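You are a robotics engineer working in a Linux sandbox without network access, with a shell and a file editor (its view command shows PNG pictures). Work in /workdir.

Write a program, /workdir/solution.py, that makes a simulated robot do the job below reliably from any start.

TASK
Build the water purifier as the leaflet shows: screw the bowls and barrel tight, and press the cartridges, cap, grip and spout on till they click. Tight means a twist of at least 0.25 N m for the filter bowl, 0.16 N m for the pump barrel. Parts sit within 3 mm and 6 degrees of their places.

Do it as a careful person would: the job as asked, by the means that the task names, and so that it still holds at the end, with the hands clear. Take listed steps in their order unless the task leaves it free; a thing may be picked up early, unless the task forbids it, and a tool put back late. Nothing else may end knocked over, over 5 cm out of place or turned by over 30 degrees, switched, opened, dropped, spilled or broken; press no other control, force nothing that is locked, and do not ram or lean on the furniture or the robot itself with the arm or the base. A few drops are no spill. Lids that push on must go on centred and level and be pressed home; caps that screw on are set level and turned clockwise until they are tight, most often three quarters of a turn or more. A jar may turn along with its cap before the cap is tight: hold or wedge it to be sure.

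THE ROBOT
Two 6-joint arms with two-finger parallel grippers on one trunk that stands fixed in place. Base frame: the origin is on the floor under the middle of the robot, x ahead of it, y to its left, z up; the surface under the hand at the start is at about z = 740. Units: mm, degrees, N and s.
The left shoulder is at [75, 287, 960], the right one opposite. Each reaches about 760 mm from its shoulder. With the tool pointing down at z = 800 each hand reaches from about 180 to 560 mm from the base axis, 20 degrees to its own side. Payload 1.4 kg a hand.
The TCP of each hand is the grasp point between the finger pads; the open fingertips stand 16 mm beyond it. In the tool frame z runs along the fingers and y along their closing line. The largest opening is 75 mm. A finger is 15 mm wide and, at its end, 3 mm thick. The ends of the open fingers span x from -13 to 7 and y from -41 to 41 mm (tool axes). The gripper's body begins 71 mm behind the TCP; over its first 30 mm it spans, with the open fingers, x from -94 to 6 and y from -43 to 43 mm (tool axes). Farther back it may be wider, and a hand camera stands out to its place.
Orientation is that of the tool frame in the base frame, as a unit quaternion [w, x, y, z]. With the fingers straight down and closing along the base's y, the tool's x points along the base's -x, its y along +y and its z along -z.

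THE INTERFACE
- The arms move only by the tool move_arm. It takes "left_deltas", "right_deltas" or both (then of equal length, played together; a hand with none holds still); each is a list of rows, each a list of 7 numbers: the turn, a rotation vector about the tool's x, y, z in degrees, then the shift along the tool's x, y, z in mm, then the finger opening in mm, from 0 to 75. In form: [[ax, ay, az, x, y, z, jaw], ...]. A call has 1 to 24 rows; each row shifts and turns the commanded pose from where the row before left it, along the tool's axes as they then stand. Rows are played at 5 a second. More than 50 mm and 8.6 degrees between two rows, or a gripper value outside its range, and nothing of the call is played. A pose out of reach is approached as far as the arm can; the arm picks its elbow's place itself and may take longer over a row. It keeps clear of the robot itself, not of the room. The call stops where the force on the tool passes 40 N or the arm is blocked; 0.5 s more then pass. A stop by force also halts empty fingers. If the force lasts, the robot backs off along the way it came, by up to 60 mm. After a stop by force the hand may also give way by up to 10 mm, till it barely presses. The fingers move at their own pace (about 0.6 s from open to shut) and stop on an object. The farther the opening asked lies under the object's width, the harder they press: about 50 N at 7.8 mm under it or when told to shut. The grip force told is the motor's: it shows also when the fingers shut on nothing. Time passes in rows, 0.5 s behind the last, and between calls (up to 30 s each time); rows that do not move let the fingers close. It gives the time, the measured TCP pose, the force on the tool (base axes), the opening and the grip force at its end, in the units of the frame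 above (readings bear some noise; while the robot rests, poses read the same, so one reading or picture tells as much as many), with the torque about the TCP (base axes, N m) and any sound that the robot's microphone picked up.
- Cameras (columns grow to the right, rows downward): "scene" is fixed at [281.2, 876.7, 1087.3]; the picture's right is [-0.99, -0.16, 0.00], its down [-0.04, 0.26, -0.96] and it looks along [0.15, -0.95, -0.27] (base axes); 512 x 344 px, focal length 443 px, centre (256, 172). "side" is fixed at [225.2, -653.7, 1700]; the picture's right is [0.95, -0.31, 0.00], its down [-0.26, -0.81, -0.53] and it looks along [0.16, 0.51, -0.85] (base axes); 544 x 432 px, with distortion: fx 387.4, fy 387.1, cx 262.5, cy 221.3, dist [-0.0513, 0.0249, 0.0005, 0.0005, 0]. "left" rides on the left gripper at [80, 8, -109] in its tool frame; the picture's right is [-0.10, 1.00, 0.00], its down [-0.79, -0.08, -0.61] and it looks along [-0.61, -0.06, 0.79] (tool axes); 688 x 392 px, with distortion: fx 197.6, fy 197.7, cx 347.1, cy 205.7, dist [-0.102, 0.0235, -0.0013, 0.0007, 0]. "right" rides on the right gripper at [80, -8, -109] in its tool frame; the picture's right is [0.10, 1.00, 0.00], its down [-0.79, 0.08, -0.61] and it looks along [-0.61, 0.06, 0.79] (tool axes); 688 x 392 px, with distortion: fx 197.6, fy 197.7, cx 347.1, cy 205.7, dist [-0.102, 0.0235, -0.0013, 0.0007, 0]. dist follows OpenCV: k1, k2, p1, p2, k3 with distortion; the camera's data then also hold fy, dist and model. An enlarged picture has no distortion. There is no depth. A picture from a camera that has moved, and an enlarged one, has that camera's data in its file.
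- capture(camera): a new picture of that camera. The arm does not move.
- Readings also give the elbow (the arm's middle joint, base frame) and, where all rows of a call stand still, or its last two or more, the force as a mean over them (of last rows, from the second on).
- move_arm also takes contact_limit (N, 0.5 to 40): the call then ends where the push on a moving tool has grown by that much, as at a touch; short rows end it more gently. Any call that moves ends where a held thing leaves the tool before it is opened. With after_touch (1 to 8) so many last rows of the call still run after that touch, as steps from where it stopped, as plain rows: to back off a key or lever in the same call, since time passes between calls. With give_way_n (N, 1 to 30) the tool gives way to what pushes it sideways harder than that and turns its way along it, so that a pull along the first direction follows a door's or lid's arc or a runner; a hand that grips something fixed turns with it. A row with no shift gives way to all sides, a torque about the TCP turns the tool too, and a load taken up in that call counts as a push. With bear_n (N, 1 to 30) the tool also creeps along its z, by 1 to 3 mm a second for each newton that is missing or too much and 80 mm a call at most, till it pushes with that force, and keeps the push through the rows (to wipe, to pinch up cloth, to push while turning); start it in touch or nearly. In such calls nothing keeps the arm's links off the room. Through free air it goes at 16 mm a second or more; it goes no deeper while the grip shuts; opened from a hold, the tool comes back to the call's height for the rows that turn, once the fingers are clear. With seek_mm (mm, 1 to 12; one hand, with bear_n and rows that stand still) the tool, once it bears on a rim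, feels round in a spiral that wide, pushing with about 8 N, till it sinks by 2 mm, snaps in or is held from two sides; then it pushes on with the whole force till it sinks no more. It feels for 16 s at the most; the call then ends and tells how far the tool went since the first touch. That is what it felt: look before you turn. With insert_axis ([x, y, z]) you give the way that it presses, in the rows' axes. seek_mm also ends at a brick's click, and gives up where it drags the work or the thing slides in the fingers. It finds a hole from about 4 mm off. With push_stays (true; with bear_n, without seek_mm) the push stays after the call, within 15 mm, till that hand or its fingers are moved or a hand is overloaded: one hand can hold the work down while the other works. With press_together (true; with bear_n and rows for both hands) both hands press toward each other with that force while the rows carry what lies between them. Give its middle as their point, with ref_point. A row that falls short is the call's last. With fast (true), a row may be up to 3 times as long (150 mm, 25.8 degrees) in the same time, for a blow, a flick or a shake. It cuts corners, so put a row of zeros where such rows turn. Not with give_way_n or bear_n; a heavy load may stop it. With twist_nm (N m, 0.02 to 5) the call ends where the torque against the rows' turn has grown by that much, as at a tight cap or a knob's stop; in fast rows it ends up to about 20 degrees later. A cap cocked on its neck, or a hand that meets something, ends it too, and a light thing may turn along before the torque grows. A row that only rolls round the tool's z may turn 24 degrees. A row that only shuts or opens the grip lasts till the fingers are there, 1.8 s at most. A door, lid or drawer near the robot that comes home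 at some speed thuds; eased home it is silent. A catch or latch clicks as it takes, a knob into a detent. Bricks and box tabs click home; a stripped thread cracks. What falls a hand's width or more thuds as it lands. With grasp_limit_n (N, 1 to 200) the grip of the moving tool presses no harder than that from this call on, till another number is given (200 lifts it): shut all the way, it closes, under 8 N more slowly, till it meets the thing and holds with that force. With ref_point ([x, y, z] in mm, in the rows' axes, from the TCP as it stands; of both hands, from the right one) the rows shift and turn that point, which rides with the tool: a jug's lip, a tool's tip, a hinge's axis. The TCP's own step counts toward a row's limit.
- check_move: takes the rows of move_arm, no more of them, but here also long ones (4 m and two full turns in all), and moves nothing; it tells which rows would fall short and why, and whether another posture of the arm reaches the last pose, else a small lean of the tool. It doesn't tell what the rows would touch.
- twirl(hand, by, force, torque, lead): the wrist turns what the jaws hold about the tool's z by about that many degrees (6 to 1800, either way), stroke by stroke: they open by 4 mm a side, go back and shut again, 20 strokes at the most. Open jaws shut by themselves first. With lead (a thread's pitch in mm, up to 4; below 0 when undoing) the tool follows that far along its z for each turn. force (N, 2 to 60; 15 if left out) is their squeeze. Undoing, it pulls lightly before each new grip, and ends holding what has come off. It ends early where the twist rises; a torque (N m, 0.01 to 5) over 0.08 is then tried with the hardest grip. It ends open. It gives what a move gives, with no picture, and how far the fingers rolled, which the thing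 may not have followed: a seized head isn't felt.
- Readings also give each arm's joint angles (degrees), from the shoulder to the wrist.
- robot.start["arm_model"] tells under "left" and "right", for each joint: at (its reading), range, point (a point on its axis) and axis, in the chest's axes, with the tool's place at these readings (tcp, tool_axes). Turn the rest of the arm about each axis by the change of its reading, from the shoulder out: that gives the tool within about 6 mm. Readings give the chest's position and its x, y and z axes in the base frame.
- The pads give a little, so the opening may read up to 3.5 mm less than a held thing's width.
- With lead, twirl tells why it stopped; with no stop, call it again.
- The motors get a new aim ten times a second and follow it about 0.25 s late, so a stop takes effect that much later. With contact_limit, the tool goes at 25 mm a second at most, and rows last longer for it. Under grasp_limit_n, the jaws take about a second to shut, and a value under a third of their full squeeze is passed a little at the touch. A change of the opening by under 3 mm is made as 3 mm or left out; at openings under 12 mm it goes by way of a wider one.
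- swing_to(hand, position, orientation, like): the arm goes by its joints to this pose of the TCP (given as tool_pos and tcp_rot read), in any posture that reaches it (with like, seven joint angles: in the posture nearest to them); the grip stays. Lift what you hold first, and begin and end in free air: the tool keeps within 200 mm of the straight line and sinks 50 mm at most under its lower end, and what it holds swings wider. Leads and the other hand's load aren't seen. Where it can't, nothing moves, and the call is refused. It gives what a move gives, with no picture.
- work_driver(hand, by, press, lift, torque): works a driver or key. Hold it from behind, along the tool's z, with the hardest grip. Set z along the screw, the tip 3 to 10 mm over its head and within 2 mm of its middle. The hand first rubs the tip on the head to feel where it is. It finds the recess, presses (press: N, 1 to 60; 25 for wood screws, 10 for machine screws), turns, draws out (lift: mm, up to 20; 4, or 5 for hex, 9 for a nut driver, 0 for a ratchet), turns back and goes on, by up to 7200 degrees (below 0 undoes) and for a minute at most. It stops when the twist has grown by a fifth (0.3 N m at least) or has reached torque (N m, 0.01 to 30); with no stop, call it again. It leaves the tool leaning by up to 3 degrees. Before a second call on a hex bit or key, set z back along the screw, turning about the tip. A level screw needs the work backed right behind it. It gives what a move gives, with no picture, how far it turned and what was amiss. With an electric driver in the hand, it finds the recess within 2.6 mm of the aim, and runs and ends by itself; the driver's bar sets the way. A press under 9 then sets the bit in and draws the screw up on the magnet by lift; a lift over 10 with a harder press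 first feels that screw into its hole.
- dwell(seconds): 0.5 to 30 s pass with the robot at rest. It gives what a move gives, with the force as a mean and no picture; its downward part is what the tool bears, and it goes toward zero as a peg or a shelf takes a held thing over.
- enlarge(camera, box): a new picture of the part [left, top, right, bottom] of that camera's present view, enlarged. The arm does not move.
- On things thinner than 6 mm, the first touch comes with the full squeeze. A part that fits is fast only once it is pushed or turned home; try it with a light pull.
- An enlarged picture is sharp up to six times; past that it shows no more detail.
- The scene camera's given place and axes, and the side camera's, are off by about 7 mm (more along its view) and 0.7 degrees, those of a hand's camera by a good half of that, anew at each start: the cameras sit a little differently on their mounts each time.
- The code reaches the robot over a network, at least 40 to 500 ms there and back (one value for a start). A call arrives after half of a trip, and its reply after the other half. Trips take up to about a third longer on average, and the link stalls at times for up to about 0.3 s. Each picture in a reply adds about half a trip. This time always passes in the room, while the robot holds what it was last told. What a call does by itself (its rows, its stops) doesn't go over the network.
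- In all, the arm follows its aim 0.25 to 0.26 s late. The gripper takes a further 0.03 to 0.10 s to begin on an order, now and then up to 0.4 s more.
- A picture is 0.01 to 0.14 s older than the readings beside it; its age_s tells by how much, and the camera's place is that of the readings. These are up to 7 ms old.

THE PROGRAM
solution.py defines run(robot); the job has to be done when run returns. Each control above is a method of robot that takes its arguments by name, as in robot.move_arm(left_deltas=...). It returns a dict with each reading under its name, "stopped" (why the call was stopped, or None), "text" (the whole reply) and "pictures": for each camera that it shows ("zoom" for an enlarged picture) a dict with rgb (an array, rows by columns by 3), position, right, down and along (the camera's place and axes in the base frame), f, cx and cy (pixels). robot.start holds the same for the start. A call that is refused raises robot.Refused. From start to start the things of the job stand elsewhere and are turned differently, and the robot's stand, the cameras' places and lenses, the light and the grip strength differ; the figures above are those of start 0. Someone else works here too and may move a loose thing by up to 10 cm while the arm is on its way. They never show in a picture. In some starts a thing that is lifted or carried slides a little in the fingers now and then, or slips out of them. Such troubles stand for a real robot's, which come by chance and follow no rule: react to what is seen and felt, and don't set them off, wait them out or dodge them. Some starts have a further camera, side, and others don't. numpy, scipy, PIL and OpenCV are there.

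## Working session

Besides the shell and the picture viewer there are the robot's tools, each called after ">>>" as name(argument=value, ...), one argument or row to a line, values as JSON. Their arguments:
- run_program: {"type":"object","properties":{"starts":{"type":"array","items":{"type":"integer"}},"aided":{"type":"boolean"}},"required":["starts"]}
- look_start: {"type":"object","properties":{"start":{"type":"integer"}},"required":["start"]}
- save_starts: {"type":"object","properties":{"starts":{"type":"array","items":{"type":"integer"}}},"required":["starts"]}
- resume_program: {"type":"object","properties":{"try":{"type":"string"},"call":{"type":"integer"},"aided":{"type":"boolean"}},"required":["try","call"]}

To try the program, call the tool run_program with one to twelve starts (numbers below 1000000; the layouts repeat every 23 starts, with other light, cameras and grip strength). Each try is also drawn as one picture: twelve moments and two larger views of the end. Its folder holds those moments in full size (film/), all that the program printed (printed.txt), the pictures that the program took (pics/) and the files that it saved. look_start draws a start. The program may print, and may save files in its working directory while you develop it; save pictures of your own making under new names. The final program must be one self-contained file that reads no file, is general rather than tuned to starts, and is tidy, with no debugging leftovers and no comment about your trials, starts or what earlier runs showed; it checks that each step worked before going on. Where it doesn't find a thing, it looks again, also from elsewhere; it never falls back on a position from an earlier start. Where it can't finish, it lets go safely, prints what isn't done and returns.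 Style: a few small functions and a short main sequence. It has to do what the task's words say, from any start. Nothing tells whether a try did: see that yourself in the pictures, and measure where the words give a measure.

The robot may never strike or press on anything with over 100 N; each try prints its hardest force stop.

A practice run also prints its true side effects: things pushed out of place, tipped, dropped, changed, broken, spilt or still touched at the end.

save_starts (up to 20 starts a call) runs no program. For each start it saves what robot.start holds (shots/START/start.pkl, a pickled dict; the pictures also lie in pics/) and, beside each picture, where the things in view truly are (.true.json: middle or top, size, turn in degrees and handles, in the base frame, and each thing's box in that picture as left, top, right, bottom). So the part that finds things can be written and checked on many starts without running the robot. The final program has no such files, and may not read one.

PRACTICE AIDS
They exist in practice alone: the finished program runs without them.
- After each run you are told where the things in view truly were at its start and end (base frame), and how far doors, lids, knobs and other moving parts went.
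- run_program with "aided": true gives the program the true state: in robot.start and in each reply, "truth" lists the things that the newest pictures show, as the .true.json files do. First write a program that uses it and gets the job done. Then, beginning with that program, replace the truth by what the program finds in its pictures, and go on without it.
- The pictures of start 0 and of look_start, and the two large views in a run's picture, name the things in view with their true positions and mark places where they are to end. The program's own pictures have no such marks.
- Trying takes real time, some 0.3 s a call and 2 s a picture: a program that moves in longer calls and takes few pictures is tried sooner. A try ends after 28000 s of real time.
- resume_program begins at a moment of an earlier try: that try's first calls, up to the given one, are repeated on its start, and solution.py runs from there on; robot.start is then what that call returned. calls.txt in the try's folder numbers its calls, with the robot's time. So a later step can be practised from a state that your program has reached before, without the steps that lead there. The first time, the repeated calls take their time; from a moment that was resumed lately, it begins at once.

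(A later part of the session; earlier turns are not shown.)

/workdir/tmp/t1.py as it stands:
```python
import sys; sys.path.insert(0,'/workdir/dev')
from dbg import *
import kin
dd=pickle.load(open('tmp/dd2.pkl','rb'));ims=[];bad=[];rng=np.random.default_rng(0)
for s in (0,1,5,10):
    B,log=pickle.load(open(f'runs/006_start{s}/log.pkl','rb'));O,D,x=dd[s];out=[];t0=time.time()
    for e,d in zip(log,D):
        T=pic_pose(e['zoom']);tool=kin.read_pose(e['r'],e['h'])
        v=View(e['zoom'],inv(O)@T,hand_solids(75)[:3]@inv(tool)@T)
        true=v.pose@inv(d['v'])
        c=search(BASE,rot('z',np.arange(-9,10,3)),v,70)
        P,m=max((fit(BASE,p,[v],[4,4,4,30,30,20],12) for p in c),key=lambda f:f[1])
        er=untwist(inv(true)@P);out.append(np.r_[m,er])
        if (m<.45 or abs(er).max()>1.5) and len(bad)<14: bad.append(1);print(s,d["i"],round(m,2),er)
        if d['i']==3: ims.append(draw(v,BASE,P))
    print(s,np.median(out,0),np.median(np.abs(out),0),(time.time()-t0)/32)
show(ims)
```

```bash
cd /workdir; cat src/j_fit.py src/k_main.py; cat dev/harness.py; cat solution.py
```

```text
# ---------------------------------------------------------------- fitting the parts

PITCH = 3


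class Assembly:
    """The base with all that has been fitted to it, as one rigid thing."""

    def __init__(self, bench, middle):
        self.things, self.middle = [(BASE, np.eye(4))] + [(part.shape, part.pose) for part in bench.parts if part.fitted], middle

    def edges(self, pose, eye):
        return np.vstack([shape.edges(pose @ place, eye) for shape, place in self.things])


def sight(bench, arm, mouth, also=None):
    """Corrects the hand's pose, and the hold of its part, from one picture of the place that the part goes onto."""
    part, points = arm.part, np.vstack([mouth - 20 * Z + 42 * circle(8), mouth + 32 * circle(8)])
    shown = [box_round(part.shape, arm.pose @ arm.hold, 6)] if part else [box_round(also.shape, also.pose, 15)] if also else []
    view = arm.look(np.vstack([points, *shown]))
    screens = [bench.solids()]
    if part:
        measure_hold(arm, view.behind(screens[0]))
        screens.append(part.shape.solids @ inv(arm.pose @ arm.hold))
    seen, met = fit(Assembly(bench, mouth), np.eye(4), [view.behind(np.vstack(screens))], [.4, .4, .4, 3, 3, 3], 14)
    note('sight', view.behind(np.vstack(screens)), Assembly(bench, mouth), seen, met=met, off=untwist(seen, mouth))
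    arm.fix = inv(seen) @ arm.fix
    view.pose = arm.pose @ arm.mount
    return view


def line_up(bench, arm, goal, mouth, tolerance):
    """Brings the held part, or the empty tool, to the goal as the camera sees it; tolerance is in mm along the goal's x and y."""
    off = np.zeros(6)
    for attempt in range(12):
        hold = arm.hold if arm.part else np.eye(4)
        arm.land(shift(*off[3:] * .35 * (attempt > 1)) @ shift(z=4 * (attempt == 0)) @ goal @ inv(hold), mouth)
        sight(bench, arm, mouth)
        off = untwist(arm.pose @ (arm.hold if arm.part else hold) @ inv(goal), mouth)
        note('line up', off=off)
        if attempt and norm((off[3:] @ goal[:3, :2]) / tolerance) < 1 + attempt / 10 and norm(off[:2]) < 1.5 and abs(off[5]) < 2.5:
            return
    raise Failed('the hand could not be lined up')


def see_seal(bench, arm, part, boss):
    """Measures how the seal hangs on its boss; gives the height of its highest place over its seat."""
    view = sight(bench, arm, apply(boss, 20 * Z)).behind(BASE.solids)
    guesses = [boss @ shift(z=z) @ rot('z', a) @ rot('x', 14 * (a < 360)) for z in (0, 5, 10, 15) for a in range(0, 361, 90)]
    part.pose, met = max((fit(SEAL, guess, [view], [8, 8, 1, 2, 2, 5], 10) for guess in guesses), key=lambda f: f[1])
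    note('seal', view, SEAL, part.pose, met=met, at=apply(inv(boss) @ part.pose, 2 * Z), tilt=angle(part.pose[:3, 2], Z), az=azimuth(part.pose[:3, 2]))
    if met < .6 or norm((part.pose - boss)[:2, 3]) > 4:
        raise Failed('the seal is not on its boss')
    return apply(inv(boss) @ part.pose, 24 * circle(12))[:, 2].max()


def fit_seal(bench, arm, seat):
    """Lays the seal on its boss, and works it down with both fingertips, one of them on its high side."""
    part, boss = arm.part, shift(*seat[:2, 3], PUMP[2, 3])
    line_up(bench, arm, seat, seat[:3, 3], .7)
    part.pose, arm.part = boss @ shift(z=16), None
    arm.grip(13)
    arm.move(shift(z=25) @ arm.pose, 10)
    for _ in range(7):
        height = see_seal(bench, arm, part, boss)
        if height < 1.5:
            return
        rise = -(rot('z', SPINS)[:, :3, 0] @ part.pose[:3, 2])
        tools = boss @ rot('z', SPINS) @ shift(np.clip(25 * rise, -5, 5), 0, 4) @ rot('y', 180 - TILTS[:, None]) @ shift(-6, 0, -16)
        costs = tool_costs(arm, bench.relief(part), tools, 47, 45) + abs(TILTS[:, None] - 20) / 10 + 40 * abs(rise)
        tool, arm.jaw = tools[np.unravel_index(costs.argmin(), costs.shape)], 47
        arm.move(shift(z=42) @ tool)
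        line_up(bench, arm, shift(z=max(height, 14) + 4) @ tool, apply(boss, 22 * Z), [2.5, .6])
        arm.push(tool, boss[:3, 3], 20, 4)
        arm.move(shift(z=42) @ tool, 10)
    raise Failed('the seal does not go down')


def enter(bench, arm, seat, mouth_height, tolerance):
    """Lines the held part up and lets it down with a light push, till it has passed the mouth; gives its height then."""
    mouth = apply(seat, mouth_height * Z)
    for _ in range(6):
        line_up(bench, arm, shift(z=mouth_height + 4) @ seat, mouth, tolerance)
        arm.push(shift(z=max(mouth_height - 16, -3)) @ seat @ inv(arm.hold), mouth, 5)
        sight(bench, arm, mouth)
        height = (arm.pose @ arm.hold - seat)[2, 3]
        note('entered', off=untwist(arm.pose @ arm.hold @ inv(seat), seat[:3, 3]), mouth=mouth_height)
        if height < mouth_height - 2:
            return height
    raise Failed(f'the {arm.part.name} does not go on')


def press_on(bench, arm, seat):
    """Presses the part home till it clicks."""
    enter(bench, arm, seat, arm.part.entry, .8)
    if not arm.push(shift(z=-20) @ seat @ inv(arm.hold), seat[:3, 3], 32):
        raise Failed(f'the {arm.part.name} did not click')
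    let_go(arm, seat)


class Strokes:
    """Turns the tool about the axis of a part that is screwed on; angles count from the seat, anticlockwise."""

    def __init__(self, bench, arm, seat, height):
        self.arm, self.seat, self.height, self.grasp, self.droop = arm, seat, height, inv(arm.hold), arm.droop
        angles = np.arange(-180, 180, 3)
        tools = self.tools(angles)
        able = np.isfinite(tool_costs(arm, bench.relief(), tools, OPEN, -height - 2)) & (arm.room(tools) > 7) | (abs(angles) < 9)
        self.first, self.last = angles[~able & (angles > 0)].min() - 6, angles[~able & (angles < 0)].max() + 12

    def tools(self, angles):
        return shift(z=self.height) @ self.seat @ rot('z', angles) @ self.grasp

    @property
    def angle(self):
        return azimuth((inv(self.seat) @ self.arm.pose @ inv(self.grasp))[:3, 0])

    def aims(self, angles, force):
        q = self.arm.joints(shift(z=self.droop) @ self.tools(angles))
        return [q + self.arm.strain(q, self.seat[:3, 3], -force * Z) for q in q]

    def turn(self, end, force, **options):
        """Turns on to that angle while pushing down; tells whether it got there."""
        aims = self.aims(np.linspace(self.angle, end, 60), force)
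        self.arm.lean(aims[1])
        self.arm.q = aims[1]
        return not self.arm.follow(aims[2:], 26, False, **options)['stopped']

    def resists(self, torque):
        """Turns on degree by degree; tells whether the twist rises to that much."""
        twists = [0]
        for aim in self.aims(self.angle - np.arange(1, 9), 2):
            self.arm.lean(aim)
            twists.append(self.arm.torque[2])
            note('creep', angle=self.angle, tz=twists[-1], f=self.arm.force)
            if np.mean(twists[-2:]) > torque:
                return True
        return False

    def regrip(self):
        """Opens the fingers, goes back round and grips again."""
        arm, part = self.arm, self.arm.part
        arm.lean(arm.joints(shift(z=self.droop) @ arm.pose))
        arm.part = None
        arm.grip(OPEN)
        self.turn(self.first, 0)
        self.droop += (self.tools(self.first) - arm.pose)[2, 3]
        arm.part = part
        arm.grip(0)


def see_placed(bench, arm, part):
    """Measures how high and how turned a part stands on its place; gives by how much that has changed."""
    view = sight(bench, arm, apply(part.seat, part.shape.middle * Z), part).behind(bench.solids(but=part))
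    upright = part.seat @ rot('z', azimuth((inv(part.seat) @ part.pose)[:3, 0]))
    guesses = [shift(z=z) @ upright @ rot('z', spin) for z in (0, 4, 8) for spin in ((0, -15, 15) if part.keyed else [0])]
    pose, met = max((fit(part.shape, guess, [view], [.5, .5, 10, .5, .5, 4], 10, False) for guess in guesses), key=lambda f: f[1])
    note('placed', view, part.shape, pose, met=met, off=untwist(pose @ inv(part.seat), part.seat[:3, 3]))
    if met < .45:
        raise Lost(f'the {part.name} is not on its place')
    change, part.pose = norm((pose - part.pose)[:3, 3]), pose if part.keyed else shift(z=(pose - upright)[2, 3]) @ upright
    return change


def screw_on(bench, arm, seat):
    """Sets the part on its thread and turns it clockwise, stroke by stroke, till it is tight."""
    part, stops = arm.part, 0
    if part.entry > 30:
        enter(bench, arm, seat, part.entry, 2.5)
        arm.move(shift(z=35) @ seat @ inv(arm.hold), 10)
    strokes = Strokes(bench, arm, seat, enter(bench, arm, seat, 14, 1.2))
    for _ in range(45):
        start, done = strokes.angle, strokes.turn(strokes.last, 3, twist_nm=part.torque + .08)
        note('stroke', start=start, end=strokes.angle, tz=arm.torque[2], f=arm.force, droop=strokes.droop, off=untwist(arm.pose @ inv(strokes.tools(strokes.angle)), arm.pose[:3, 3]))
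        strokes.height = max(strokes.height - (start - strokes.angle) * PITCH / 360, 0)
        stops = 0 if done and arm.torque[2] < part.torque else stops + 1
        if stops and (strokes.resists(1.9 * part.torque) or stops > 2):
            break
        strokes.regrip()
    else:
        raise Failed(f'the {part.name} does not get tight')
    arm.lean(arm.joints(shift(z=strokes.droop) @ arm.pose))
    let_go(arm, seat)


def drop_in(bench, arm, seat):
    """Lets the piston down into the barrel."""
    enter(bench, arm, seat, arm.part.entry, 1)
    for height in (35, 8):
        checked(arm, arm.move(shift(z=height) @ seat @ inv(arm.hold), 8))
    arm.push(shift(z=-3) @ seat @ inv(arm.hold), seat[:3, 3], 4)
    let_go(arm, seat)
# ---------------------------------------------------------------- the job

def get_ready(bench):
    """Calibrates both arms on the base and finds all parts and their stands."""
    for arm in bench.arms:
        swing(arm, parking(arm))
    for arm in bench.arms:
        arm.stand = bench.arms[0].stand
        calibrate(arm)
    survey(bench)
    a, b, piston = (part.middle * [1, 1, 0] for part in bench.parts if part.name in ('seal', 'piston'))
    bench.fixtures += [(RACK, shift(*(a + b) / 2) @ rot('z', azimuth(a - b) - 90)), (HOLDER, shift(*piston))]
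"""dev only: logging, checkpoints"""
from dbg import *
import core,os,traceback
class Proxy:
    def __init__(s,robot,n=0): s.__dict__.update(r=robot,n=n,t=0,last=None,start=robot.start,Refused=robot.Refused,trace=[],verbose=False,truth={})
    def __getattr__(s,k):
        f=getattr(s.r,k)
        def g(**kw):
            s.n+=1;s.last=r=f(**kw);s.t=r.get('time_s',s.t)
            if k!='enlarge':
                x=r['text'];snd=[l for l in x.split('\n') if l.strip() and not l.startswith(('left','right','time_s','chest'))]
                if s.verbose: note('TEXT',x=repr(x),keys=list(r))
                if r['stopped'] or snd: note('!',stopped=r['stopped'],sound=snd)
            if r.get('truth'): s.truth={**s.truth,**{(t['name'],i):t for n in {t['name'] for t in r['truth']} for i,t in enumerate(x for x in r['truth'] if x['name']==n)}}
            return r
        return g
P=[None];NP=[0]
def fmt(v):
    if isinstance(v,(float,np.floating)): return '%.2f'%v
    if isinstance(v,np.ndarray): return '['+' '.join('%.1f'%x for x in v.ravel())+']'
    return str(v)
def note(tag,view=None,shape=None,pose=None,**k):
    pic=''
    if view is not None:
        NP[0]+=1;pic=' #%d'%NP[0];os.makedirs('n',exist_ok=True)
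        cv2.imwrite('n/%d.jpg'%NP[0],draw(view,shape,pose)[...,::-1] if shape is not None else view.rgb[...,::-1])
        pickle.dump((tag,view.rgb,view.f,view.centre,view.pose,view.screens,pose),open('n/%d.pkl'%NP[0],'wb'))
    with open('log.txt','a') as f: f.write('%d %.0fs %s%s %s\n'%(P[0].n,P[0].t,tag,pic,' '.join(a+'='+fmt(b) for a,b in k.items())))
core.note=note
def start(robot):
    P[0]=Proxy(robot);return Bench(P[0])
def save(B,name):
    st=dict(n=P[0].n,arms=[{k:(B.parts.index(v) if k=='part' and v else v) for k,v in a.__dict__.items() if k!='robot'} for a in B.arms],
        parts=[(p.pose,p.fitted) for p in B.parts],fixtures=[([k for k,v in vars(core).items() if v is s][0],p) for s,p in B.fixtures])
    pickle.dump(st,open(name+'.ck','wb'));note('checkpoint '+name)
def load(robot,path):
    st=pickle.load(open('/workdir/runs/'+path+'.ck','rb'))
    class R: start=pickle.load(open('/workdir/shots/0/start.pkl','rb'))
    B=Bench(R);P[0]=Proxy(robot or type('R',(),dict(start=None,Refused=None)),st['n'])
    for a,d in zip(B.arms,st['arms']):
        a.__dict__.update(d);a.robot=P[0]
        if a.part is not None: a.part=B.parts[a.part]
    for p,(pose,f) in zip(B.parts,st['parts']): p.pose,p.fitted=pose,f
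    B.fixtures=[(getattr(core,k),p) for k,p in st['fixtures']]
    return B
def snap(tag,cam='side'):
    note(tag);P[0].capture(camera=cam)
def guarded(f):
    def run(robot):
        try: f(robot)
        except Exception: note('EXC '+traceback.format_exc()[-700:]);print('EXC',traceback.format_exc()[-200:])
    return run
def getview(run,i):
    tag,rgb,f,c,pose,screens,p=pickle.load(open(f'/workdir/runs/{run}/n/{i}.pkl','rb'))
    return View(dict(rgb=rgb,f=f,cx=c[0]+.5,cy=c[1]+.5),pose,screens),p

def held_seat(B,arm):
    p=arm.part;return p.seat@rot('z',azimuth((inv(p.seat)@arm.pose@arm.hold)[:3,0])*(not p.keyed))

def tell(name):
    for k,t in P[0].truth.items():
        if name in k[0]: note('TRUTH',**{a:b for a,b in t.items() if a!='box'})
import sys; sys.path.insert(0,'/workdir/dev')
from harness import *
@guarded
def run(robot):
    B=load(robot,'014_start0/ready')
    for a in B.arms: a.lead=np.zeros(6)
    B.fixtures.append((BOWL,B.parts[5].seat))
    part=B.parts[10];arm,seat=bring(B,part);save(B,'over10')
    e=core.sight
    def sight(*a):
        v=e(*a);tell('spout');return v
    core.sight=sight
    h=enter(B,arm,seat,18,.7);save(B,'in10')
    for k in range(4):
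        st=Strokes(B,arm,seat,h);need=azimuth((inv(seat)@part.seat)[:3,0]);to=np.clip(need,st.last,st.first)
        note('turn',need=need,to=to)
        st.turn(to,1);sight(B,arm,seat[:3,3])
        seat=seat@rot('z',azimuth((inv(seat)@arm.pose@arm.hold)[:3,0]))
        if abs(need-to)<1: break
        let_go(arm,shift(z=h)@seat);core.see_placed(B,arm,part)
        g=turning_grasp(B,part,need-to);arm=g.arm
        take(B,part,g,core.see_placed);seat=part.seat@rot('z',azimuth((inv(part.seat)@arm.pose@arm.hold)[:3,0]))
    save(B,'turned10')
    arm.push(shift(z=-20) @ seat @ inv(arm.hold), seat[:3, 3], 32)
    sight(B,arm,seat[:3,3]);note('in', off=untwist(arm.pose @ arm.hold @ inv(part.seat), seat[:3, 3]))
    let_go(arm,seat);core.see_placed(B,arm,part);save(B,'done10')
```

```bash
cd /workdir; cat src/b_shapes.py src/c_view.py
```

```text
# ---------------------------------------------------------------- shapes

# A material: the change of colour that is met on leaving its outline (zero: any change), and its brightness.
ANY = (0, 0, 0)
PAINT, BLUE, RED = ((1.5, 0, -1.1), 2), ((.8, 0, -.8), 3), ((-.8, .8, 0), 3)
BRASS, WHITE, BLACK = ((-.6, -.3, .8), 5), ((-.33, -.33, -.33), 8), ((.33, .33, .33), 1)
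GREY, STEEL, WOOD = (ANY, 4), (ANY, 7), (ANY, 4)


def circle(n):
    a = np.arange(n) * 2 * np.pi / n
    return np.c_[np.cos(a), np.sin(a), 0 * a]


def between(a, b, spacing):
    n = max(int(norm(np.subtract(b, a)) / spacing), 1)
    return a + (np.arange(n)[:, None] + .5) / n * np.subtract(b, a)


def edge_rows(points, along, outward, change):
    """Edge samples: each row holds a point, the edge's direction, its outer side and the change of colour."""
    return np.hstack(np.broadcast_arrays(points, along, outward, change))


def hull(planes):
    """A convex solid: its planes (outward normal, offset), filled up to a common number."""
    planes = np.array(planes, float)
    return np.resize(planes / norm(planes[:, :3], axis=1, keepdims=True), (14, 4))


class Cylinder:
    def __init__(self, radius, z0, z1, material, place=np.eye(4), ends=(1, 1), bores=(0, 0)):
        """ends: 0 where the rim doesn't show, 1 for a free end, or the material that goes on beyond it."""
        self.radius, self.z, self.material, self.place, self.ends, self.bores = radius, (z0, z1), material, place, ends, bores
        self.solid = hull(np.r_[np.c_[circle(12), [-.97 * radius] * 12], [[*Z, -z1], [*-Z, z0]]]) @ inv(place)
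        self.skin = self.points(8)

    def points(self, spacing):
        ring = circle(4 * int(1.5 * self.radius / spacing + 1)) * self.radius
        levels = np.linspace(*self.z, int(np.ptp(self.z) / spacing) + 2)
        return apply(self.place, np.vstack([ring + z * Z for z in levels] + [ring[::2] / 2 + z * Z for z in self.z]))

    def edges(self, eye):
        eye, r, (change, brightness) = apply(inv(self.place), eye), self.radius, self.material
        half = np.degrees(np.arccos(min(r / norm(eye[:2]), 1)))
        rows = [edge_rows(between(r * side + self.z[0] * Z, r * side + self.z[1] * Z, 4), Z, side, change)
                for side in rot('z', azimuth(eye) + np.array([-half, half]))[:, :3, 0]]
        for z, out, end, bore in zip(self.z, (-Z, Z), self.ends, self.bores):
            side = circle(int(10 + 1.4 * r))
            rim, along = r * side + z * Z, np.cross(Z, side)
            side_seen, face_seen = ((eye - rim) * side).sum(1) > 0, (eye - rim) @ out > 0
            if end == 1:
                rows.append(edge_rows(rim, along, side + out, change)[side_seen != face_seen])
                rows.append(edge_rows(rim, along, side - out, ANY)[side_seen & face_seen])
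            elif end:
                rows.append(edge_rows(rim, along, out, np.sign(end[1] - brightness) * np.ones(3) / 3)[side_seen])
            if bore:
                rows.append(edge_rows(bore * side + z * Z, along, -side, ANY)[face_seen][::1 + (bore < r / 2)])
        return moved_edges(self.place, np.vstack(rows))


class Box:
    def __init__(self, low, high, material, bevel=0.):
        self.low, self.high, self.material, self.bevel = np.array(low, float), np.array(high, float), material, bevel
        self.solid = hull(np.r_[np.c_[np.eye(3), .6 * bevel - self.high], np.c_[-np.eye(3), self.low + .6 * bevel]])
        self.skin = self.points(16)

    def points(self, spacing):
        axes = [np.linspace(a, b, int((b - a) / spacing) + 2) for a, b in zip(self.low, self.high)]
        grid = np.stack(np.meshgrid(*axes), -1).reshape(-1, 3)
        return grid[((grid == self.high) | (grid == self.low) & (Z == 0)).any(1)]

    def edges(self, eye):
        middle, half, rows = (self.low + self.high) / 2, (self.high - self.low) / 2 - self.bevel, []
        for n, m, along in [(s * n, t * m, np.cross(n, m)) for n, m in ((X, Y), (X, Z), (Y, Z)) for s in (-1, 1) for t in (-1, 1)]:
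            corner = middle + (n + m) * half
            a, b = (eye - corner) @ n, (eye - corner) @ m
            if a * b < 0:
                out = unit(abs(b) * n + abs(a) * m)
                points = between(corner - along * half, corner + along * half, 6) + self.bevel * out
                rows.append(edge_rows(points, along, out, self.material[0]))
        return np.vstack(rows)


class Fingertips:
    """The outline of the open fingers as the hand's camera sees it, in the tool frame."""
    middle = np.zeros(3)
    lines = [((6.5, 40.2, 14.5), (6.5, 44.4, -9), Y), ((6.5, 45.9, -14), (6.5, 50.9, -26), Y), ((5.5, 37.5, 16), (-2, 37.5, 16), Z),
             ((-7.3, 37.5, 14), (-24.6, 37.5, -8), Z - X), ((6.2, 37.8, 16), (6.2, 39.7, 16), Z)]

    def edges(self, pose, eye):
        return moved_edges(pose, np.vstack([edge_rows(between(a * m, b * m, 1 if a[2] != b[2] else .4), unit(b * m - a * m), out * m, PAINT[0])
                                            for a, b, out in self.lines for m in (X + Y + Z, X - Y + Z)]))


def moved_edges(T, rows):
    R = T[:3, :3].T
    return np.c_[rows[:, :3] @ R + T[:3, 3], rows[:, 3:6] @ R, rows[:, 6:9] @ R, rows[:, 9:]]


def hidden(points, eye, solids):
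    """Which points the solids hide from the eye."""
    a = solids[..., :3] @ points.T + solids[..., 3:] + .4
    b = solids[..., :3] @ eye[:, None] + solids[..., 3:] + .4
    crossing = a / (a - b + 1e-12)
    enters = np.where(a > 0, np.where(b < 0, crossing, 9), 0).max(1)
    leaves = np.where((a <= 0) & (b > 0), crossing, 1).min(1)
    return (enters < leaves).any(0)


class Shape:
    """A rigid thing made of cylinders and boxes."""

    def __init__(self, *pieces):
        self.pieces = pieces
        self.solids = np.array([p.solid for p in pieces])
        self.skin = np.vstack([p.skin for p in pieces])
        self.middle = (self.skin.min(0) + self.skin.max(0)) / 2

    def edges(self, pose, eye):
        """The edges that the thing shows to the eye at that pose."""
        eye = apply(inv(pose), eye)
        rows = np.vstack([p.edges(eye) for p in self.pieces])
        return moved_edges(pose, rows[~hidden(rows[:, :3], eye, self.solids)])


def tube(radius, path, material):
    """Cylinders along a path of (x, z) points."""
    return [Cylinder(radius, 0, np.hypot(c - a, d - b), material, shift(a, 0, b) @ rot('y', np.degrees(np.arctan2(c - a, d - b))),
                     (0, int((c, d) == path[-1]))) for (a, b), (c, d) in zip(path, path[1:])]


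def cartridge(material):
    return Shape(Cylinder(16.5, 0, 14, GREY, ends=(1, material), bores=(6.5, 0)), Cylinder(16.1, 14, 74, material, ends=(0, 0)),
                 Cylinder(16.5, 74, 80, material, ends=(0, 1)))


PUMP, SEDIMENT, CARBON, OUT = (shift(0, y, 25.8) for y in (105, 25, -60, -125))
BASE = Shape(
    Box((-36.4, -144.6, .9), (36.4, 144.6, 25.8), PAINT, bevel=2), Box((-11, 145, 0), (11, 166.5, 4.4), BLUE),
    Box((-11, -166.5, 0), (11, -145, 4.4), BLUE), Cylinder(11.9, 0, 18, BRASS, OUT, bores=(0, 6.4)),
    Cylinder(10.8, 0, 10, BRASS, PUMP, (1, 0)), Cylinder(9.5, 10, 14.2, BRASS, PUMP, (0, 1)),
    *[piece for boss in (SEDIMENT, CARBON) for piece in (
        Cylinder(20.5, 0, 12, WHITE, boss, (0, 0)), Cylinder(19.1, 12, 18.2, WHITE, boss, (0, 1)), Cylinder(5, 18, 28.4, WHITE, boss, (0, 1)))])
SEAL = Shape(Cylinder(26.5, 0, 4, RED, bores=(21.1, 21.1)))
BOWL = Shape(Cylinder(27, 0, 104, BLUE, bores=(22.5, 0)), Cylinder(17, 104, 108, BLUE, ends=(0, 0)))
BARREL = Shape(Cylinder(16, 0, 58.5, STEEL, ends=(1, 0), bores=(12.6, 0)), Cylinder(16.3, 58.5, 82, GREY, ends=(STEEL, STEEL)),
               Cylinder(16, 82, 100, STEEL, ends=(0, 1), bores=(0, 13)))
PISTON = Shape(Cylinder(11, 0, 12, RED), Cylinder(3.9, 12, 125, STEEL, ends=(0, 1)))
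CAP = Shape(Cylinder(21, 0, 15, BLACK, bores=(16.5, 4.5)))
GRIP = Shape(Cylinder(12, 0, 17, RED, ends=(1, 0)), Cylinder(21, 17, 27, RED), Cylinder(13, 27, 31, RED, ends=(0, 0)))
SPOUT = Shape(Cylinder(5.8, 0, 18, BRASS, ends=(1, 0)), Cylinder(10, 18, 40, BRASS),
              *tube(4.3, [(0, 40), (0, 68), (2.3, 76.5), (8.5, 82.7), (17, 85), (32.5, 85), (40.6, 81.6), (44, 73.5), (44, 65)], STEEL))
HOLDER = Shape(Box((-24.5, -24.5, 0), (24.5, 24.5, 25), WOOD))
RACK = Shape(Box((-23, -74, 0), (23, 74, 4), WOOD), Box((-17, -74, 0), (-11, 74, 10), WOOD), Box((11, -74, 0), (17, 74, 10), WOOD))


def hand_solids(gap):
    """The hand in the tool frame: fingers, body, wrist and camera."""
    fingers = [hull([(0, -s, 0, gap / 2), (0, s, .3, -gap / 2 - 7.5), (1, 0, 0, -7), (0, 0, 1, -16), (0, 0, -1, -60),
                     (-54, 0, 57, -1180), (-1, 0, 0, -101), (0, s, 0, -gap / 2 - 26)]) for s in (-1, 1)]
    return np.r_[fingers, HAND.solids]


def finger_points(gap):
    outline = [(7, 0, -48), (7, 0, 16), (-3, 0, 16), (-60, 0, -38), (-101, 0, -48), (-40, 0, -48), (-10, 0, 0)]
    points = np.vstack([outline] + [between(a, b, 8) for a, b in zip(outline, outline[1:])])
    thickness = np.interp(points[:, 2:], [-50, -10, 16], [26, 7, 2.7])
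    return np.vstack([points + side * Y * (gap / 2 + share * thickness) for side in (-1, 1) for share in (0, 1)])


HAND = Shape(Box((-101, -43, -85), (6, 43, -48), GREY), Cylinder(32, -200, -85, GREY, shift(x=-44)),
             Box((-15, -14, -132), (75, 14, -114), GREY), Cylinder(14.5, -21, 21, GREY, shift(87.3, 0, -118.5) @ rot('x', 90)))
HAND_POINTS = np.vstack([piece.points(spacing) for piece, spacing in zip(HAND.pieces, (18, 20, 18, 9))])


# ---------------------------------------------------------------- pictures

class View:
    """A picture without distortion, the pose of its camera and the solids that stand in its way."""

    def __init__(self, picture, pose, screens):
        self.rgb, self.pose, self.screens = picture['rgb'], pose, screens
        self.f, self.centre = picture['f'], np.array([picture['cx'], picture['cy']]) - .5
        self.image = cv2.GaussianBlur(np.sqrt(self.rgb.astype(np.float32) + 4), (0, 0), .7)

    def behind(self, solids):
        """The same view with further solids in its way."""
        view = copy.copy(self)
        view.screens = np.r_[self.screens, solids @ self.pose]
        return view

    def local(self, points):
        return (points - self.pose[:3, 3]) @ self.pose[:3, :3]

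    def project(self, points):
        p = self.local(points)
        return self.centre + self.f * p[..., :2] / np.maximum(p[..., 2:], 1)

    def covers(self, pixels):
        return ((pixels > 3) & (pixels < np.array(self.rgb.shape[1::-1]) - 4)).all(-1)

    def sees(self, points):
        return self.covers(self.project(points)) & ~hidden(self.local(points), np.zeros(3), self.screens)

    def normals(self, edges):
        """Where the edges lie in the picture, and their outward directions there."""
        pixels = self.project(edges[:, :3])
        normal = unit(self.project(edges[:, :3] + .1 * edges[:, 3:6]) - pixels) @ [[0, 1], [-1, 0]]
        outward = self.project(edges[:, :3] + .1 * edges[:, 6:9]) - pixels
        return pixels, normal * np.where((outward * normal).sum(1) < 0, -1, 1)[:, None]


def sample(image, pixels):
    p = pixels.astype(np.float32).reshape(len(pixels), -1, 2)
    values = cv2.remap(image, p[..., 0], p[..., 1], cv2.INTER_LINEAR, borderMode=cv2.BORDER_REPLICATE)
    return values.reshape(pixels.shape[:-1] + image.shape[2:])


def contrast(steps, change):
    """How strong the colour steps are, and how strong in the way that is expected."""
    grey = steps.mean(-1, keepdims=True)
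    strength = np.sqrt(grey[..., 0] ** 2 + 4 * ((steps - grey) ** 2).mean(-1))
    return strength, np.where(change.any(-1), np.maximum((steps * change).sum(-1), 0), .7 * strength)


def nearest_edges(view, edges, reach):
    """For each edge sample: the way (px) to the picture's edge, the trust in it and the direction."""
    pixels, normal = view.normals(edges)
    k = np.arange(-int(2 * reach) - 3, int(2 * reach) + 4)
    across = pixels[:, None] + k[:, None] * normal[:, None]
    along = 1.5 * normal[:, None] @ [[0, 1], [-1, 0]]
    colours = sum(sample(view.image, across + s * along) for s in (-1, 0, 1)) / 3
    strength, fitting = contrast(colours[:, 2:] - colours[:, :-2], edges[:, None, 9:])
    before, here, after, fitting, k = strength[:, :-2], strength[:, 1:-1], strength[:, 2:], fitting[:, 1:-1], k[2:-2]
    merit = np.where((here >= before) & (here > after), fitting / (fitting + .6), 0) * np.exp(-.5 * (k / reach) ** 2)
    best = np.arange(len(edges)), merit.argmax(1)
    way = k[best[1]] + np.clip((before - after) / (2 * (before - 2 * here + after) - 1e-6), -.5, .5)[best]
    return way, (merit[best] > 0) * fitting[best] ** 2 / (fitting[best] ** 2 + .09), normal


def fit(shape, pose, views, spread, reach=6, colours=True):
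    """Moves the pose till the shape's edges lie on those of the pictures. Gives it and the share of edges met.

    spread: how far it may be expected to turn (degrees) and shift (mm), about and along the world's axes.
    colours: whether the edges have to show the changes of colour that they do against the table.
    """
    prior, start, met = np.diag(1 / np.square(spread, dtype=float)), pose, 0
    for reach in np.repeat(np.geomspace(reach, 1.3, 5), 2):
        centre, rows = apply(pose, shape.middle), []
        for view in views:
            edges = shape.edges(pose, view.pose[:3, 3])
            edges = edges[view.sees(edges[:, :3])]
            edges[:, 9:] *= colours
            if len(edges):
                way, trust, normal = nearest_edges(view, edges, reach)
                p = view.local(edges[:, :3])
                pull = view.f / p[:, 2:] * np.c_[normal, -(normal * p[:, :2]).sum(1) / p[:, 2]] @ view.pose[:3, :3].T
                rows.append(np.c_[np.radians(np.cross(edges[:, :3] - centre, pull)), pull, way, trust])
        if sum(map(len, rows)) < 12:
            return start, 0
        rows, step = np.vstack(rows), np.zeros(6)
        J, way, trust = rows[:, :6], rows[:, 6], rows[:, 7]
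        back = prior @ untwist(start @ inv(pose), centre)
        for _ in range(4):
            weight = trust / (1 + (2 * (way - J @ step) / reach) ** 2) ** 2 / reach
            step = np.linalg.solve(J.T * weight @ J + prior, J.T * weight @ way + back)
        pose, met = twist(step, centre) @ pose, np.mean(trust * (abs(way - J @ step) < 1.3))
    return pose, met


def search(shape, poses, view, span, count=3):
    """Slides each of the poses over the table by up to span mm; gives those that meet the most edges."""
    pixel = norm(apply(poses[0], shape.middle) - view.pose[:3, 3]) / view.f
    step = max(span / 30, 2 * pixel, 2.5)
    blur = cv2.GaussianBlur(view.image, (0, 0), .5 * step / pixel)
    slopes = [cv2.Sobel(blur, cv2.CV_32F, i, 1 - i) * (step / pixel / 5) for i in (1, 0)]
    offsets = np.stack(np.meshgrid(*[np.arange(-span, span + 1, step)] * 2, [0]), -1).reshape(-1, 3)
    found = []
    for pose in poses:
        edges = shape.edges(pose, view.pose[:3, 3])
        edges = edges[::len(edges) // 70 + 1]
        normal = view.normals(edges)[1].astype(np.float32)[:, None, :, None]
        pixels = view.project(edges[:, None, :3] + offsets)
        gx, gy = (sample(s, pixels) for s in slopes)
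        fitting = contrast(gx * normal[:, :, 0] + gy * normal[:, :, 1], edges[:, None, 9:].astype(np.float32))[1]
        askew = contrast(gx * normal[:, :, 1] - gy * normal[:, :, 0], np.zeros(3))[0]
        fitting = np.maximum(fitting - askew, 0) * view.covers(pixels)
        merit = (fitting / (fitting + .4)).mean(0)
        found.append((merit.max(), shift(*offsets[merit.argmax()]) @ pose))
    return [pose for _, pose in sorted(found, key=lambda f: -f[0])[:count]]
```

```bash
cd /workdir; cat src/e_calib.py src/g_find.py; cat dev/dbg.py; cat dev/t1.py; cat shots/0/pics/*side*.true.json | head -c 3500
```

```text
# ---------------------------------------------------------------- calibration

def viewpoints(arm, target, near, far, roll=0):
    """Postures, high over the table, from which the hand's camera sees the target; the steepest looks come first."""
    rng = np.random.default_rng(0)
    way, roll = unit(rng.normal([.5, 0, -1], .6, (2000, 3))), rng.uniform(-roll, roll, 2000)
    eyes = target - way * rng.uniform(near, far, (2000, 1))
    radial = azimuth(eyes - arm.shoulder)
    upright = wrap(azimuth(way) - radial) * -way[:, 2]
    poses = (shift(*eyes.T) @ rot('z', azimuth(way)) @ rot('y', angle(way, Z)) @ rot('z', roll + upright)
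             @ rot('y', 15) @ shift(-80, 0, 109))[np.argsort(way[:, 2])]
    return arm.joints(poses[(arm.room(poses) > 4) & (poses[:, 2, 3] > 215) & (poses[:, 0, 3] - arm.stand[0] > 270)])


def parking(arm):
    return np.array([30 * arm.side, 0, 85, 80, 0, 0])


def swing(arm, q):
    """Goes by the joints to q."""
    arm.fix = np.eye(4)
    reply = arm.follow(np.linspace(arm.q, q, 30)[1:], 36)
    if reply['stopped']:
        raise Failed(f'the {arm.name} arm was stopped: {reply["stopped"]}')


def find_base(view, span):
    """Where the base seems to be for a camera whose pose is known only roughly, and the share of its edges met."""
    guesses = [shift(z=z) @ rot('x', tilt) @ rot('z', yaw) for z in (-22, 0, 22) for tilt in (-4, 0, 4) for yaw in (-7, -3.5, 0, 3.5, 7)]
    found = [search(BASE, [rot('y', lean) @ guess for lean in (-4, 0, 4)], view, 20, 1)[0] for guess in search(BASE, guesses, view, span, 4)]
    return max((fit(BASE, pose, [view], [4, 4, 4, 30, 30, 20], 8) for pose in found), key=lambda f: f[1])


def measure_mount(arm):
    """Learns where the camera sits on the hand from a picture of the fingertips."""
    view = arm.look(apply(arm.pose, [(0, y, z) for y in (-55, 55) for z in (-25, 30)]))
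    view.pose, view.screens = np.eye(4), view.screens[:0]
    guesses = search(Fingertips(), shift(z=np.arange(-12, 13, 4)) @ inv(arm.told_mount), view, 14)
    hand, met = max((fit(Fingertips(), guess, [view], [.3, .3, .3, 5, 5, 5], 8) for guess in guesses), key=lambda f: f[1])
    if met > .55:
        arm.mount = inv(hand)
    return met > .55


def tune(arm, sights, mount):
    """Fits the arm's joint errors, stand and camera mount to sights of the base: (readings, true camera pose)."""
    stand = np.r_[arm.stand[:2], -TABLE]
    q, cameras = (np.array(column) for column in zip(*sights))

    def misfit(x):
        arm.offset, arm.stand, arm.mount, arm.sag = x[:6], stand + x[6:9], twist(x[9:15], 10 * Z) @ mount, x[15:]
        errors = [untwist(e) / [.2, .3, .15, .6, .6, .6] for e in arm.pose_at(q) @ arm.mount @ inv(cameras)]
        return np.r_[np.ravel(errors), x / np.repeat([2.5, 60, 1, .3, .4, .15, .4], [6, 2, 1, 3, 3, 2, 1])]

    start = least_squares(misfit, np.zeros(18)).x
    misfit(least_squares(misfit, start, loss='soft_l1').x)


def varied(arm, q, count):
    """A short tour through so many of the postures, as unlike each other as can be."""
    chosen = [arm.q]
    for _ in range(count):
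        chosen.append(q[np.min([norm(q - c, axis=1) for c in chosen], 0).argmax()])
    tour = [chosen.pop(0)]
    while chosen:
        tour.append(chosen.pop(int(np.argmin([abs(c - tour[-1]).max() for c in chosen]))))
    return tour[1:]


def calibrate(arm):
    """Finds the base, then learns the arm's errors from pictures of it."""
    first = arm.stand
    for aside, distance in ((0, 500), (150, 480), (-150, 480), (0, 400)):
        arm.stand = first + [0, aside, 0]
        swing(arm, viewpoints(arm, np.zeros(3), distance - 20, distance + 20)[0])
        if measure_mount(arm):
            view = arm.look()
            base, met = find_base(view, 200)
            if met > .6:
                break
    else:
        raise Failed('the base is not to be seen')
    arm.stand = arm.stand - base[:3, 3] * [1, 1, 0]
    mount, shots, sights = arm.mount, [(arm.q, view)], [(arm.q, inv(base) @ view.pose)]
    tune(arm, sights, mount)
    for q in varied(arm, viewpoints(arm, 26 * Z, 290, 420, 90), 8):
        swing(arm, q)
        view = arm.look(BASE.skin * 1.15)
        base, met = find_base(view, 45) if len(sights) < 5 else fit(BASE, np.eye(4), [view], [1, 1, 1, 5, 5, 5], 12)
        shots.append((arm.q, view))
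        if met > .6:
            sights.append((arm.q, inv(base) @ view.pose))
            tune(arm, sights, mount)
    for _ in range(2):
        sights = []
        for q, view in shots:
            view.pose = arm.pose_at(q) @ arm.mount
            base, met = fit(BASE, np.eye(4), [view], [.5, .5, .5, 3, 3, 3], 5)
            if met > .55:
                sights.append((q, inv(base) @ view.pose))
        if len(sights) < 6:
            raise Failed(f'the {arm.name} arm could not be calibrated')
        tune(arm, sights, mount)
    swing(arm, parking(arm))


# ---------------------------------------------------------------- finding the parts

# A colour: the mix of log red, green and blue in which it stands out from the table, and by how much at least.
TONES = {'blue': ((-1, 0, 1), .6), 'grey': ((-1, 0, 1), .13), 'red': ((.5, -1, .5), .15), 'brass': ((.5, .5, -1), .3)}


def colour_patches(view, grid, known):
    """Maps, on a grid of points over the table, of what is blue, red, brass or grey and not among the known solids."""
    points = grid.reshape(-1, 3)
    seen = view.sees(points)
    seen[seen] = ~hidden(points[seen], view.pose[:3, 3], known - [0, 0, 0, 4])
    seen = seen.reshape(grid.shape[:2])
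    r, g, b = np.moveaxis(2 * np.log(sample(view.image, view.project(grid))), -1, 0)
    tones = np.dstack([b - r, (r + b) / 2 - g])
    tones = (tones - np.median(tones[seen], axis=0)) * seen[..., None]
    wood = cv2.medianBlur(np.uint8(128 + 100 * tones[..., 0] * (abs(tones[..., 0]) < .6)), 65) / 100 - 1.28
    cold, red = tones[..., 0] - wood, tones[..., 1]
    masks = (('blue', cold > .85, 8, 1), ('red', (red > .17) & (cold < 0), 7, 8), ('brass', (red < -.09) & (cold < -.25), 4, 1.6),
             ('grey', (cold > .17) & (cold < .85), 6, 1))
    return {colour: gain * cv2.GaussianBlur(np.float32(mask & seen), (0, 0), blur) for colour, mask, blur, gain in masks}


def mark_strength(part, pose, view):
    """How plainly, from 0 to 1, the picture shows the part's mark at the end where that pose has it."""
    (low, high, cue, contrast), length, radius = part.mark, 2 * part.shape.middle[2], part.shape.pieces[0].radius
    around = radius * rot('z', azimuth(apply(inv(pose), view.pose[:3, 3])) + np.arange(-50, 51, 2))[:, :3, 0]
    values = []
    for levels in (np.linspace(low, high, 12), length - np.linspace(low, high, 12)):
        pixels = view.project(apply(pose, around + levels[:, None, None] * Z))
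        across = np.log(sample(view.image, pixels).mean((0, 2)))
        values.append(across.mean() if cue == 'light' else .2 * np.log(abs(np.diff(across, 2)).mean()))
    return np.clip((values[0] - values[1]) / contrast, .1, 1)


def colour_match(part, pose, view):
    """How well the part's outline at that pose sets off its colour from what lies around it."""
    (tone, margin), mask = TONES[part.colour], np.zeros(view.rgb.shape[:2], np.uint8)
    for piece in part.shape.pieces:
        cv2.fillConvexPoly(mask, cv2.convexHull(np.int32(view.project(apply(pose, piece.skin)))), 1)
    away = cv2.distanceTransform(1 - mask, cv2.DIST_L2, 3) * view.local(apply(pose, part.shape.middle))[2] / view.f
    tones = 2 * np.log(view.image) @ tone
    inside, outside = tones[mask > 0], tones[(away > 2) & (away < 9)]
    if not (len(inside) and len(outside)):
        return 0
    limit = np.percentile(outside, 40) + margin
    return min(np.mean(inside > limit) / part.fill, 1) * np.mean(outside < limit)


def judged(part, guess, view):
    """The resting pose next to the guess that best suits the picture, and how well it does, from 0 to 1."""
    pose, met = fit(part.shape, guess, [view], [.4, .4, 6, 5, 5, 1.5], 9)
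    return pose, met * colour_match(part, pose, view) * (mark_strength(part, pose, view) if part.mark else 1)


def identify(part, view, spot):
    """The best of all resting poses near the spot."""
    found = []
    for rest in part.rests:
        upright = abs(rest[2, 2]) > .9
        poses = shift(*spot[:2]) @ rot('z', np.arange(0, 360, 360 if upright else 12)) @ rest
        for guess in search(part.shape, poses, view, 40):
            found.append(judged(part, guess, view))
            if part.mark and not upright:
                found.append(judged(part, twist([0, 0, 180, 0, 0, 0], apply(found[-1][0], part.shape.middle)) @ found[-1][0], view))
    return max(((pose, score * view.sees(apply(pose, part.shape.skin)).mean() ** 2) for pose, score in found), key=lambda f: f[1])


def sightings(bench, arm, centre, wanted):
    """Looks closely at each patch round the centre that has a wanted part's colour; gives (score, name, pose) for each."""
    grid = centre + np.stack(np.meshgrid(*[np.arange(-260, 261, 2.)] * 2, [15]), -1)[:, :, 0]
    inside = (grid[..., 0] - arm.stand[0] > 200) & (bench.distance(grid) < 760)
    view, found = arm.look(apply(arm.pose @ arm.mount, [(-1.1, -.8, 1), (1.1, .3, 1)])), []
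    for colour, patches in colour_patches(view, grid, bench.solids()).items():
        kinds, patches = {part.name: part for part in wanted if part.colour == colour}, patches * inside
        while kinds and patches.max() > .55:
            spot = grid.reshape(-1, 3)[patches.argmax()]
            patches[norm(grid - spot, axis=-1) < 55] = 0
            close = arm.look(spot + [(-70, -70, 0), (-70, 70, 0), (70, -70, 0), (70, 70, 0), (0, 0, 115)])
            found += [(score, name, pose) for name, part in kinds.items() for pose, score in [identify(part, close, spot)]]
    return found


def assign(bench, found, least):
    """Gives the missing parts the best sightings that no other part has taken."""
    for score, name, pose in sorted(found, key=lambda f: -f[0]):
        part = next((part for part in bench.missing() if part.name == name), None)
        if part and score > least:
            others = [other.middle for other in bench.parts if other.pose is not None]
            if all(norm(apply(pose, part.shape.middle) - middle) > 32 for middle in others):
                part.pose = pose


def survey(bench, hint=None):
    """Looks over the table, from one place after another, till no part is missing."""
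    stand, found = bench.arms[0].stand * [1, 1, 0], []
    spots = [stand + (x, y * side, 0) for side in (1, -1) for x, y in ((600, 90), (600, 370), (340, 330), (330, 60))]
    if hint is not None:
        spots = [hint * [1, 1, 0]] + sorted(spots, key=lambda spot: norm(spot - hint))
    for choice in (0, 5, 20):
        for spot in spots:
            arm = bench.arms[int(spot[1] < stand[1])]
            postures = viewpoints(arm, spot, 330, 420, 2 * choice)
            travel(bench, arm, arm.pose_at(postures[choice % len(postures)]))
            found += sightings(bench, arm, spot, bench.missing())
            assign(bench, found, .5)
            if not bench.missing():
                return
        assign(bench, found, .27)
        if not bench.missing():
            return
    raise Failed('not to be found: ' + ', '.join(part.name for part in bench.missing()))


from core import *
import pickle,time
from mont import mont
np.set_printoptions(precision=2,suppress=True,linewidth=170)
def pic_pose(p): return frame(Rotation.from_matrix(np.array([p['right'],p['down'],p['along']]).T),p['position'])
def draw(v,shape,pose,col=(255,255,0),im=None):
    im=v.rgb.copy() if im is None else im
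    E=shape.edges(pose,v.pose[:3,3]);E=E[v.sees(E[:,:3])]
    for u in v.project(E[:,:3]): cv2.circle(im,(int(u[0]*16),int(u[1]*16)),12,col,-1,cv2.LINE_AA,4)
    return im
def show(ims,cols=2,scale=1.,out='/workdir/tmp/m1.png'): mont([i[...,::-1] for i in ims],out,cols,scale)
def load_arms(d,start=0):
    class R: start=pickle.load(open('/workdir/shots/0/start.pkl','rb'))
    A={}
    for n,st in d['arms'].items():
        a=Arm(R,n);a.__dict__.update(st);A[n]=a
    return A
def load_views(path):
    d=pickle.load(open(path,'rb'));A=load_arms(d);V=[]
    for tag,n,q,gap,rgb,f,c in d['log']:
        a=A[n];v=View(dict(rgb=rgb,f=f,cx=c[0]+.5,cy=c[1]+.5),a.pose_at(q)@a.mount,hand_solids(gap)[:3]@a.mount);v.tag,v.arm,v.q=tag,a,q;V.append(v)
    return d,A,V
def plane(v,T,x0,x1,y0,y1,s=4,grid=10):
    xs,ys=np.arange(x0,x1,1/s),np.arange(y1,y0,-1/s);G=np.stack(np.meshgrid(xs,ys,[0]),-1)[:,:,0]
    im=sample(v.rgb,v.project(G@T[:3,:3].T+T[:3,3])).copy()
    for x in range(int(np.ceil(x0/grid))*grid,x1,grid):
        for y in range(int(np.ceil(y0/grid))*grid,y1,grid): cv2.circle(im,(int((x-x0)*s),int((y1-y)*s)),3 if x==y==0 else 1,(0,255,0),-1)
    return im

SH={'bowl seal':SEAL,'pump piston':PISTON,'sediment cartridge':cartridge(WHITE),'carbon cartridge':cartridge(BLACK),'filter bowl':BOWL,'pump barrel':BARREL,'barrel cap':CAP,'pump grip':GRIP,'purifier spout':SPOUT}
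def true_pose(t,stand):
    S=SH[t['name']];c=np.array(t['centre'])+stand*[1,1,0]-[0,0,740]
    if t['tilt']<45: R=rot('z',t['yaw'])
    elif 'spout' in t['name']: R=rot('z',t['yaw']+180)@rot('x',-90)@rot('z',173)
    else: R=rot('z',t['yaw'])@rot('y',90)
    return shift(*c)@R@shift(*-S.middle)

def true_bench(s,flip=0):
    import json,glob
    class R: start=pickle.load(open('/workdir/shots/0/start.pkl','rb'))
    B=Bench(R);seen={}
    for f in glob.glob(f'/workdir/shots/{s}/pics/*.true.json'):
        d=json.load(open(f)); d=d if isinstance(d,list) else d.get('things',d)
        for t in d: seen[(t['name'],tuple(t['centre']))]=t
    pis=[t for t in seen.values() if 'piston' in t['name']][0]['centre'];base=np.array([pis[0]-48,pis[1]-240,740.])
    for a in B.arms: a.stand=-base
    for t in seen.values():
        p=[p for p in B.parts if p.pose is None and p.name in(t['name'],t['name'].split()[-1])][0];c=t['centre']-base
        p.pose=shift(*c[:2])@rot('z',0 if t['tilt']<45 else t['yaw']+(-90 if p.keyed else 180*flip))@p.rests[0]
        if p.name=='piston': B.fixtures+=[(HOLDER,shift(*c[:2])),(Shape(Box((-19.5,-19.5,0),(19.5,19.5,20),WOOD)),shift(c[0]+75,c[1]-70))]
    B.fixtures.append((RACK,shift(*((B.parts[0].middle+B.parts[1].middle)/2)[:2])))
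    return B
from harness import *
import glob
core.note=lambda *a,**k:None
for f in ['025_start0/over0','026_start0/done0','026_start0/over1','026_start0/done1','026_start0/over2','028_start0/over2','028_start0/done2','028_start0/over3','028_start0/done3','029_start0/done3','030_start0/over4','033_start0/stroke0','033_start0/stroke7','035_start0/over5','035_start0/done5','035_start0/over6','035_start0/done6','035_start0/over7','035_start0/done7']:
    B=load(None,f)
    print(f,*[untwist(a.pose_at(a.aim-a.lead)@inv(a.pose),a.pose[:3,3]).round(1) for a in B.arms],[a.part.name[:4] if a.part else '' for a in B.arms])
for f in ['035_start0/over5','028_start0/over3','035_start0/done7']:
    B=load(None,f);print([(a.aim-a.lead-a.q) for a in B.arms],[a.q.round() for a in B.arms])
{"time_s": 0.0, "things": [{"name": "bowl seal", "centre": [450.0, -288.0, 752.0], "size": [53.0, 53.0, 4.0], "yaw": -90.0, "tilt": 0, "foot_top_z": [750.0, 754.0], "box": [294, 270, 314, 290]}, {"name": "bowl seal", "centre": [450.0, -372.0, 752.0], "size": [53.0, 53.0, 4.0], "yaw": -90.0, "tilt": 0, "foot_top_z": [750.0, 754.0], "box": [311, 299, 325, 305]}, {"name": "pump piston", "centre": [560.0, 210.0, 806.0], "size": [22.0, 22.0, 125.0], "yaw": -90.0, "tilt": 0, "foot_top_z": [744.0, 869.0], "box": [279, 110, 285, 138]}, {"name": "sediment cartridge", "centre": [383.0, -9.0, 756.0], "size": [33.0, 33.0, 80.0], "yaw": -63.0, "tilt": 90, "foot_top_z": [740.0, 773.0], "box": [236, 190, 263, 214]}, {"name": "carbon cartridge", "centre": [615.0, 27.0, 756.0], "size": [33.0, 33.0, 80.0], "yaw": -49.0, "tilt": 90, "foot_top_z": [740.0, 773.0], "box": [304, 164, 332, 184]}, {"name": "filter bowl", "centre": [381.0, -492.0, 767.0], "size": [54.0, 54.0, 108.0], "yaw": 25.0, "tilt": 90, "foot_top_z": [740.0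, 794.0], "box": [285, 348, 333, 389]}, {"name": "filter bowl", "centre": [543.0, -371.0, 767.0], "size": [54.0, 54.0, 108.0], "yaw": 85.0, "tilt": 90, "foot_top_z": [740.0, 794.0], "box": [334, 272, 368, 320]}, {"name": "pump barrel", "centre": [302.0, 174.0, 756.0], "size": [32.0, 32.0, 100.0], "yaw": -18.0, "tilt": 90, "foot_top_z": [740.0, 772.0], "box": [191, 158, 225, 168]}, {"name": "barrel cap", "centre": [380.0, 353.0, 747.0], "size": [42.0, 42.0, 15.0], "yaw": 163.0, "tilt": 0, "foot_top_z": [740.0, 755.0], "box": [213, 116, 225, 128]}, {"name": "pump grip", "centre": [415.0, 178.0, 755.0], "size": [42.0, 42.0, 31.0], "yaw": -10.0, "tilt": 0, "foot_top_z": [740.0, 771.0], "box": [235, 148, 249, 160]}, {"name": "purifier spout", "centre": [672.0, -201.0, 747.0], "size": [59.0, 20.0, 90.0], "yaw": -150.0, "tilt": 91, "foot_top_z": [733.0, 761.0], "box": [350, 220, 385, 238]}]}
```

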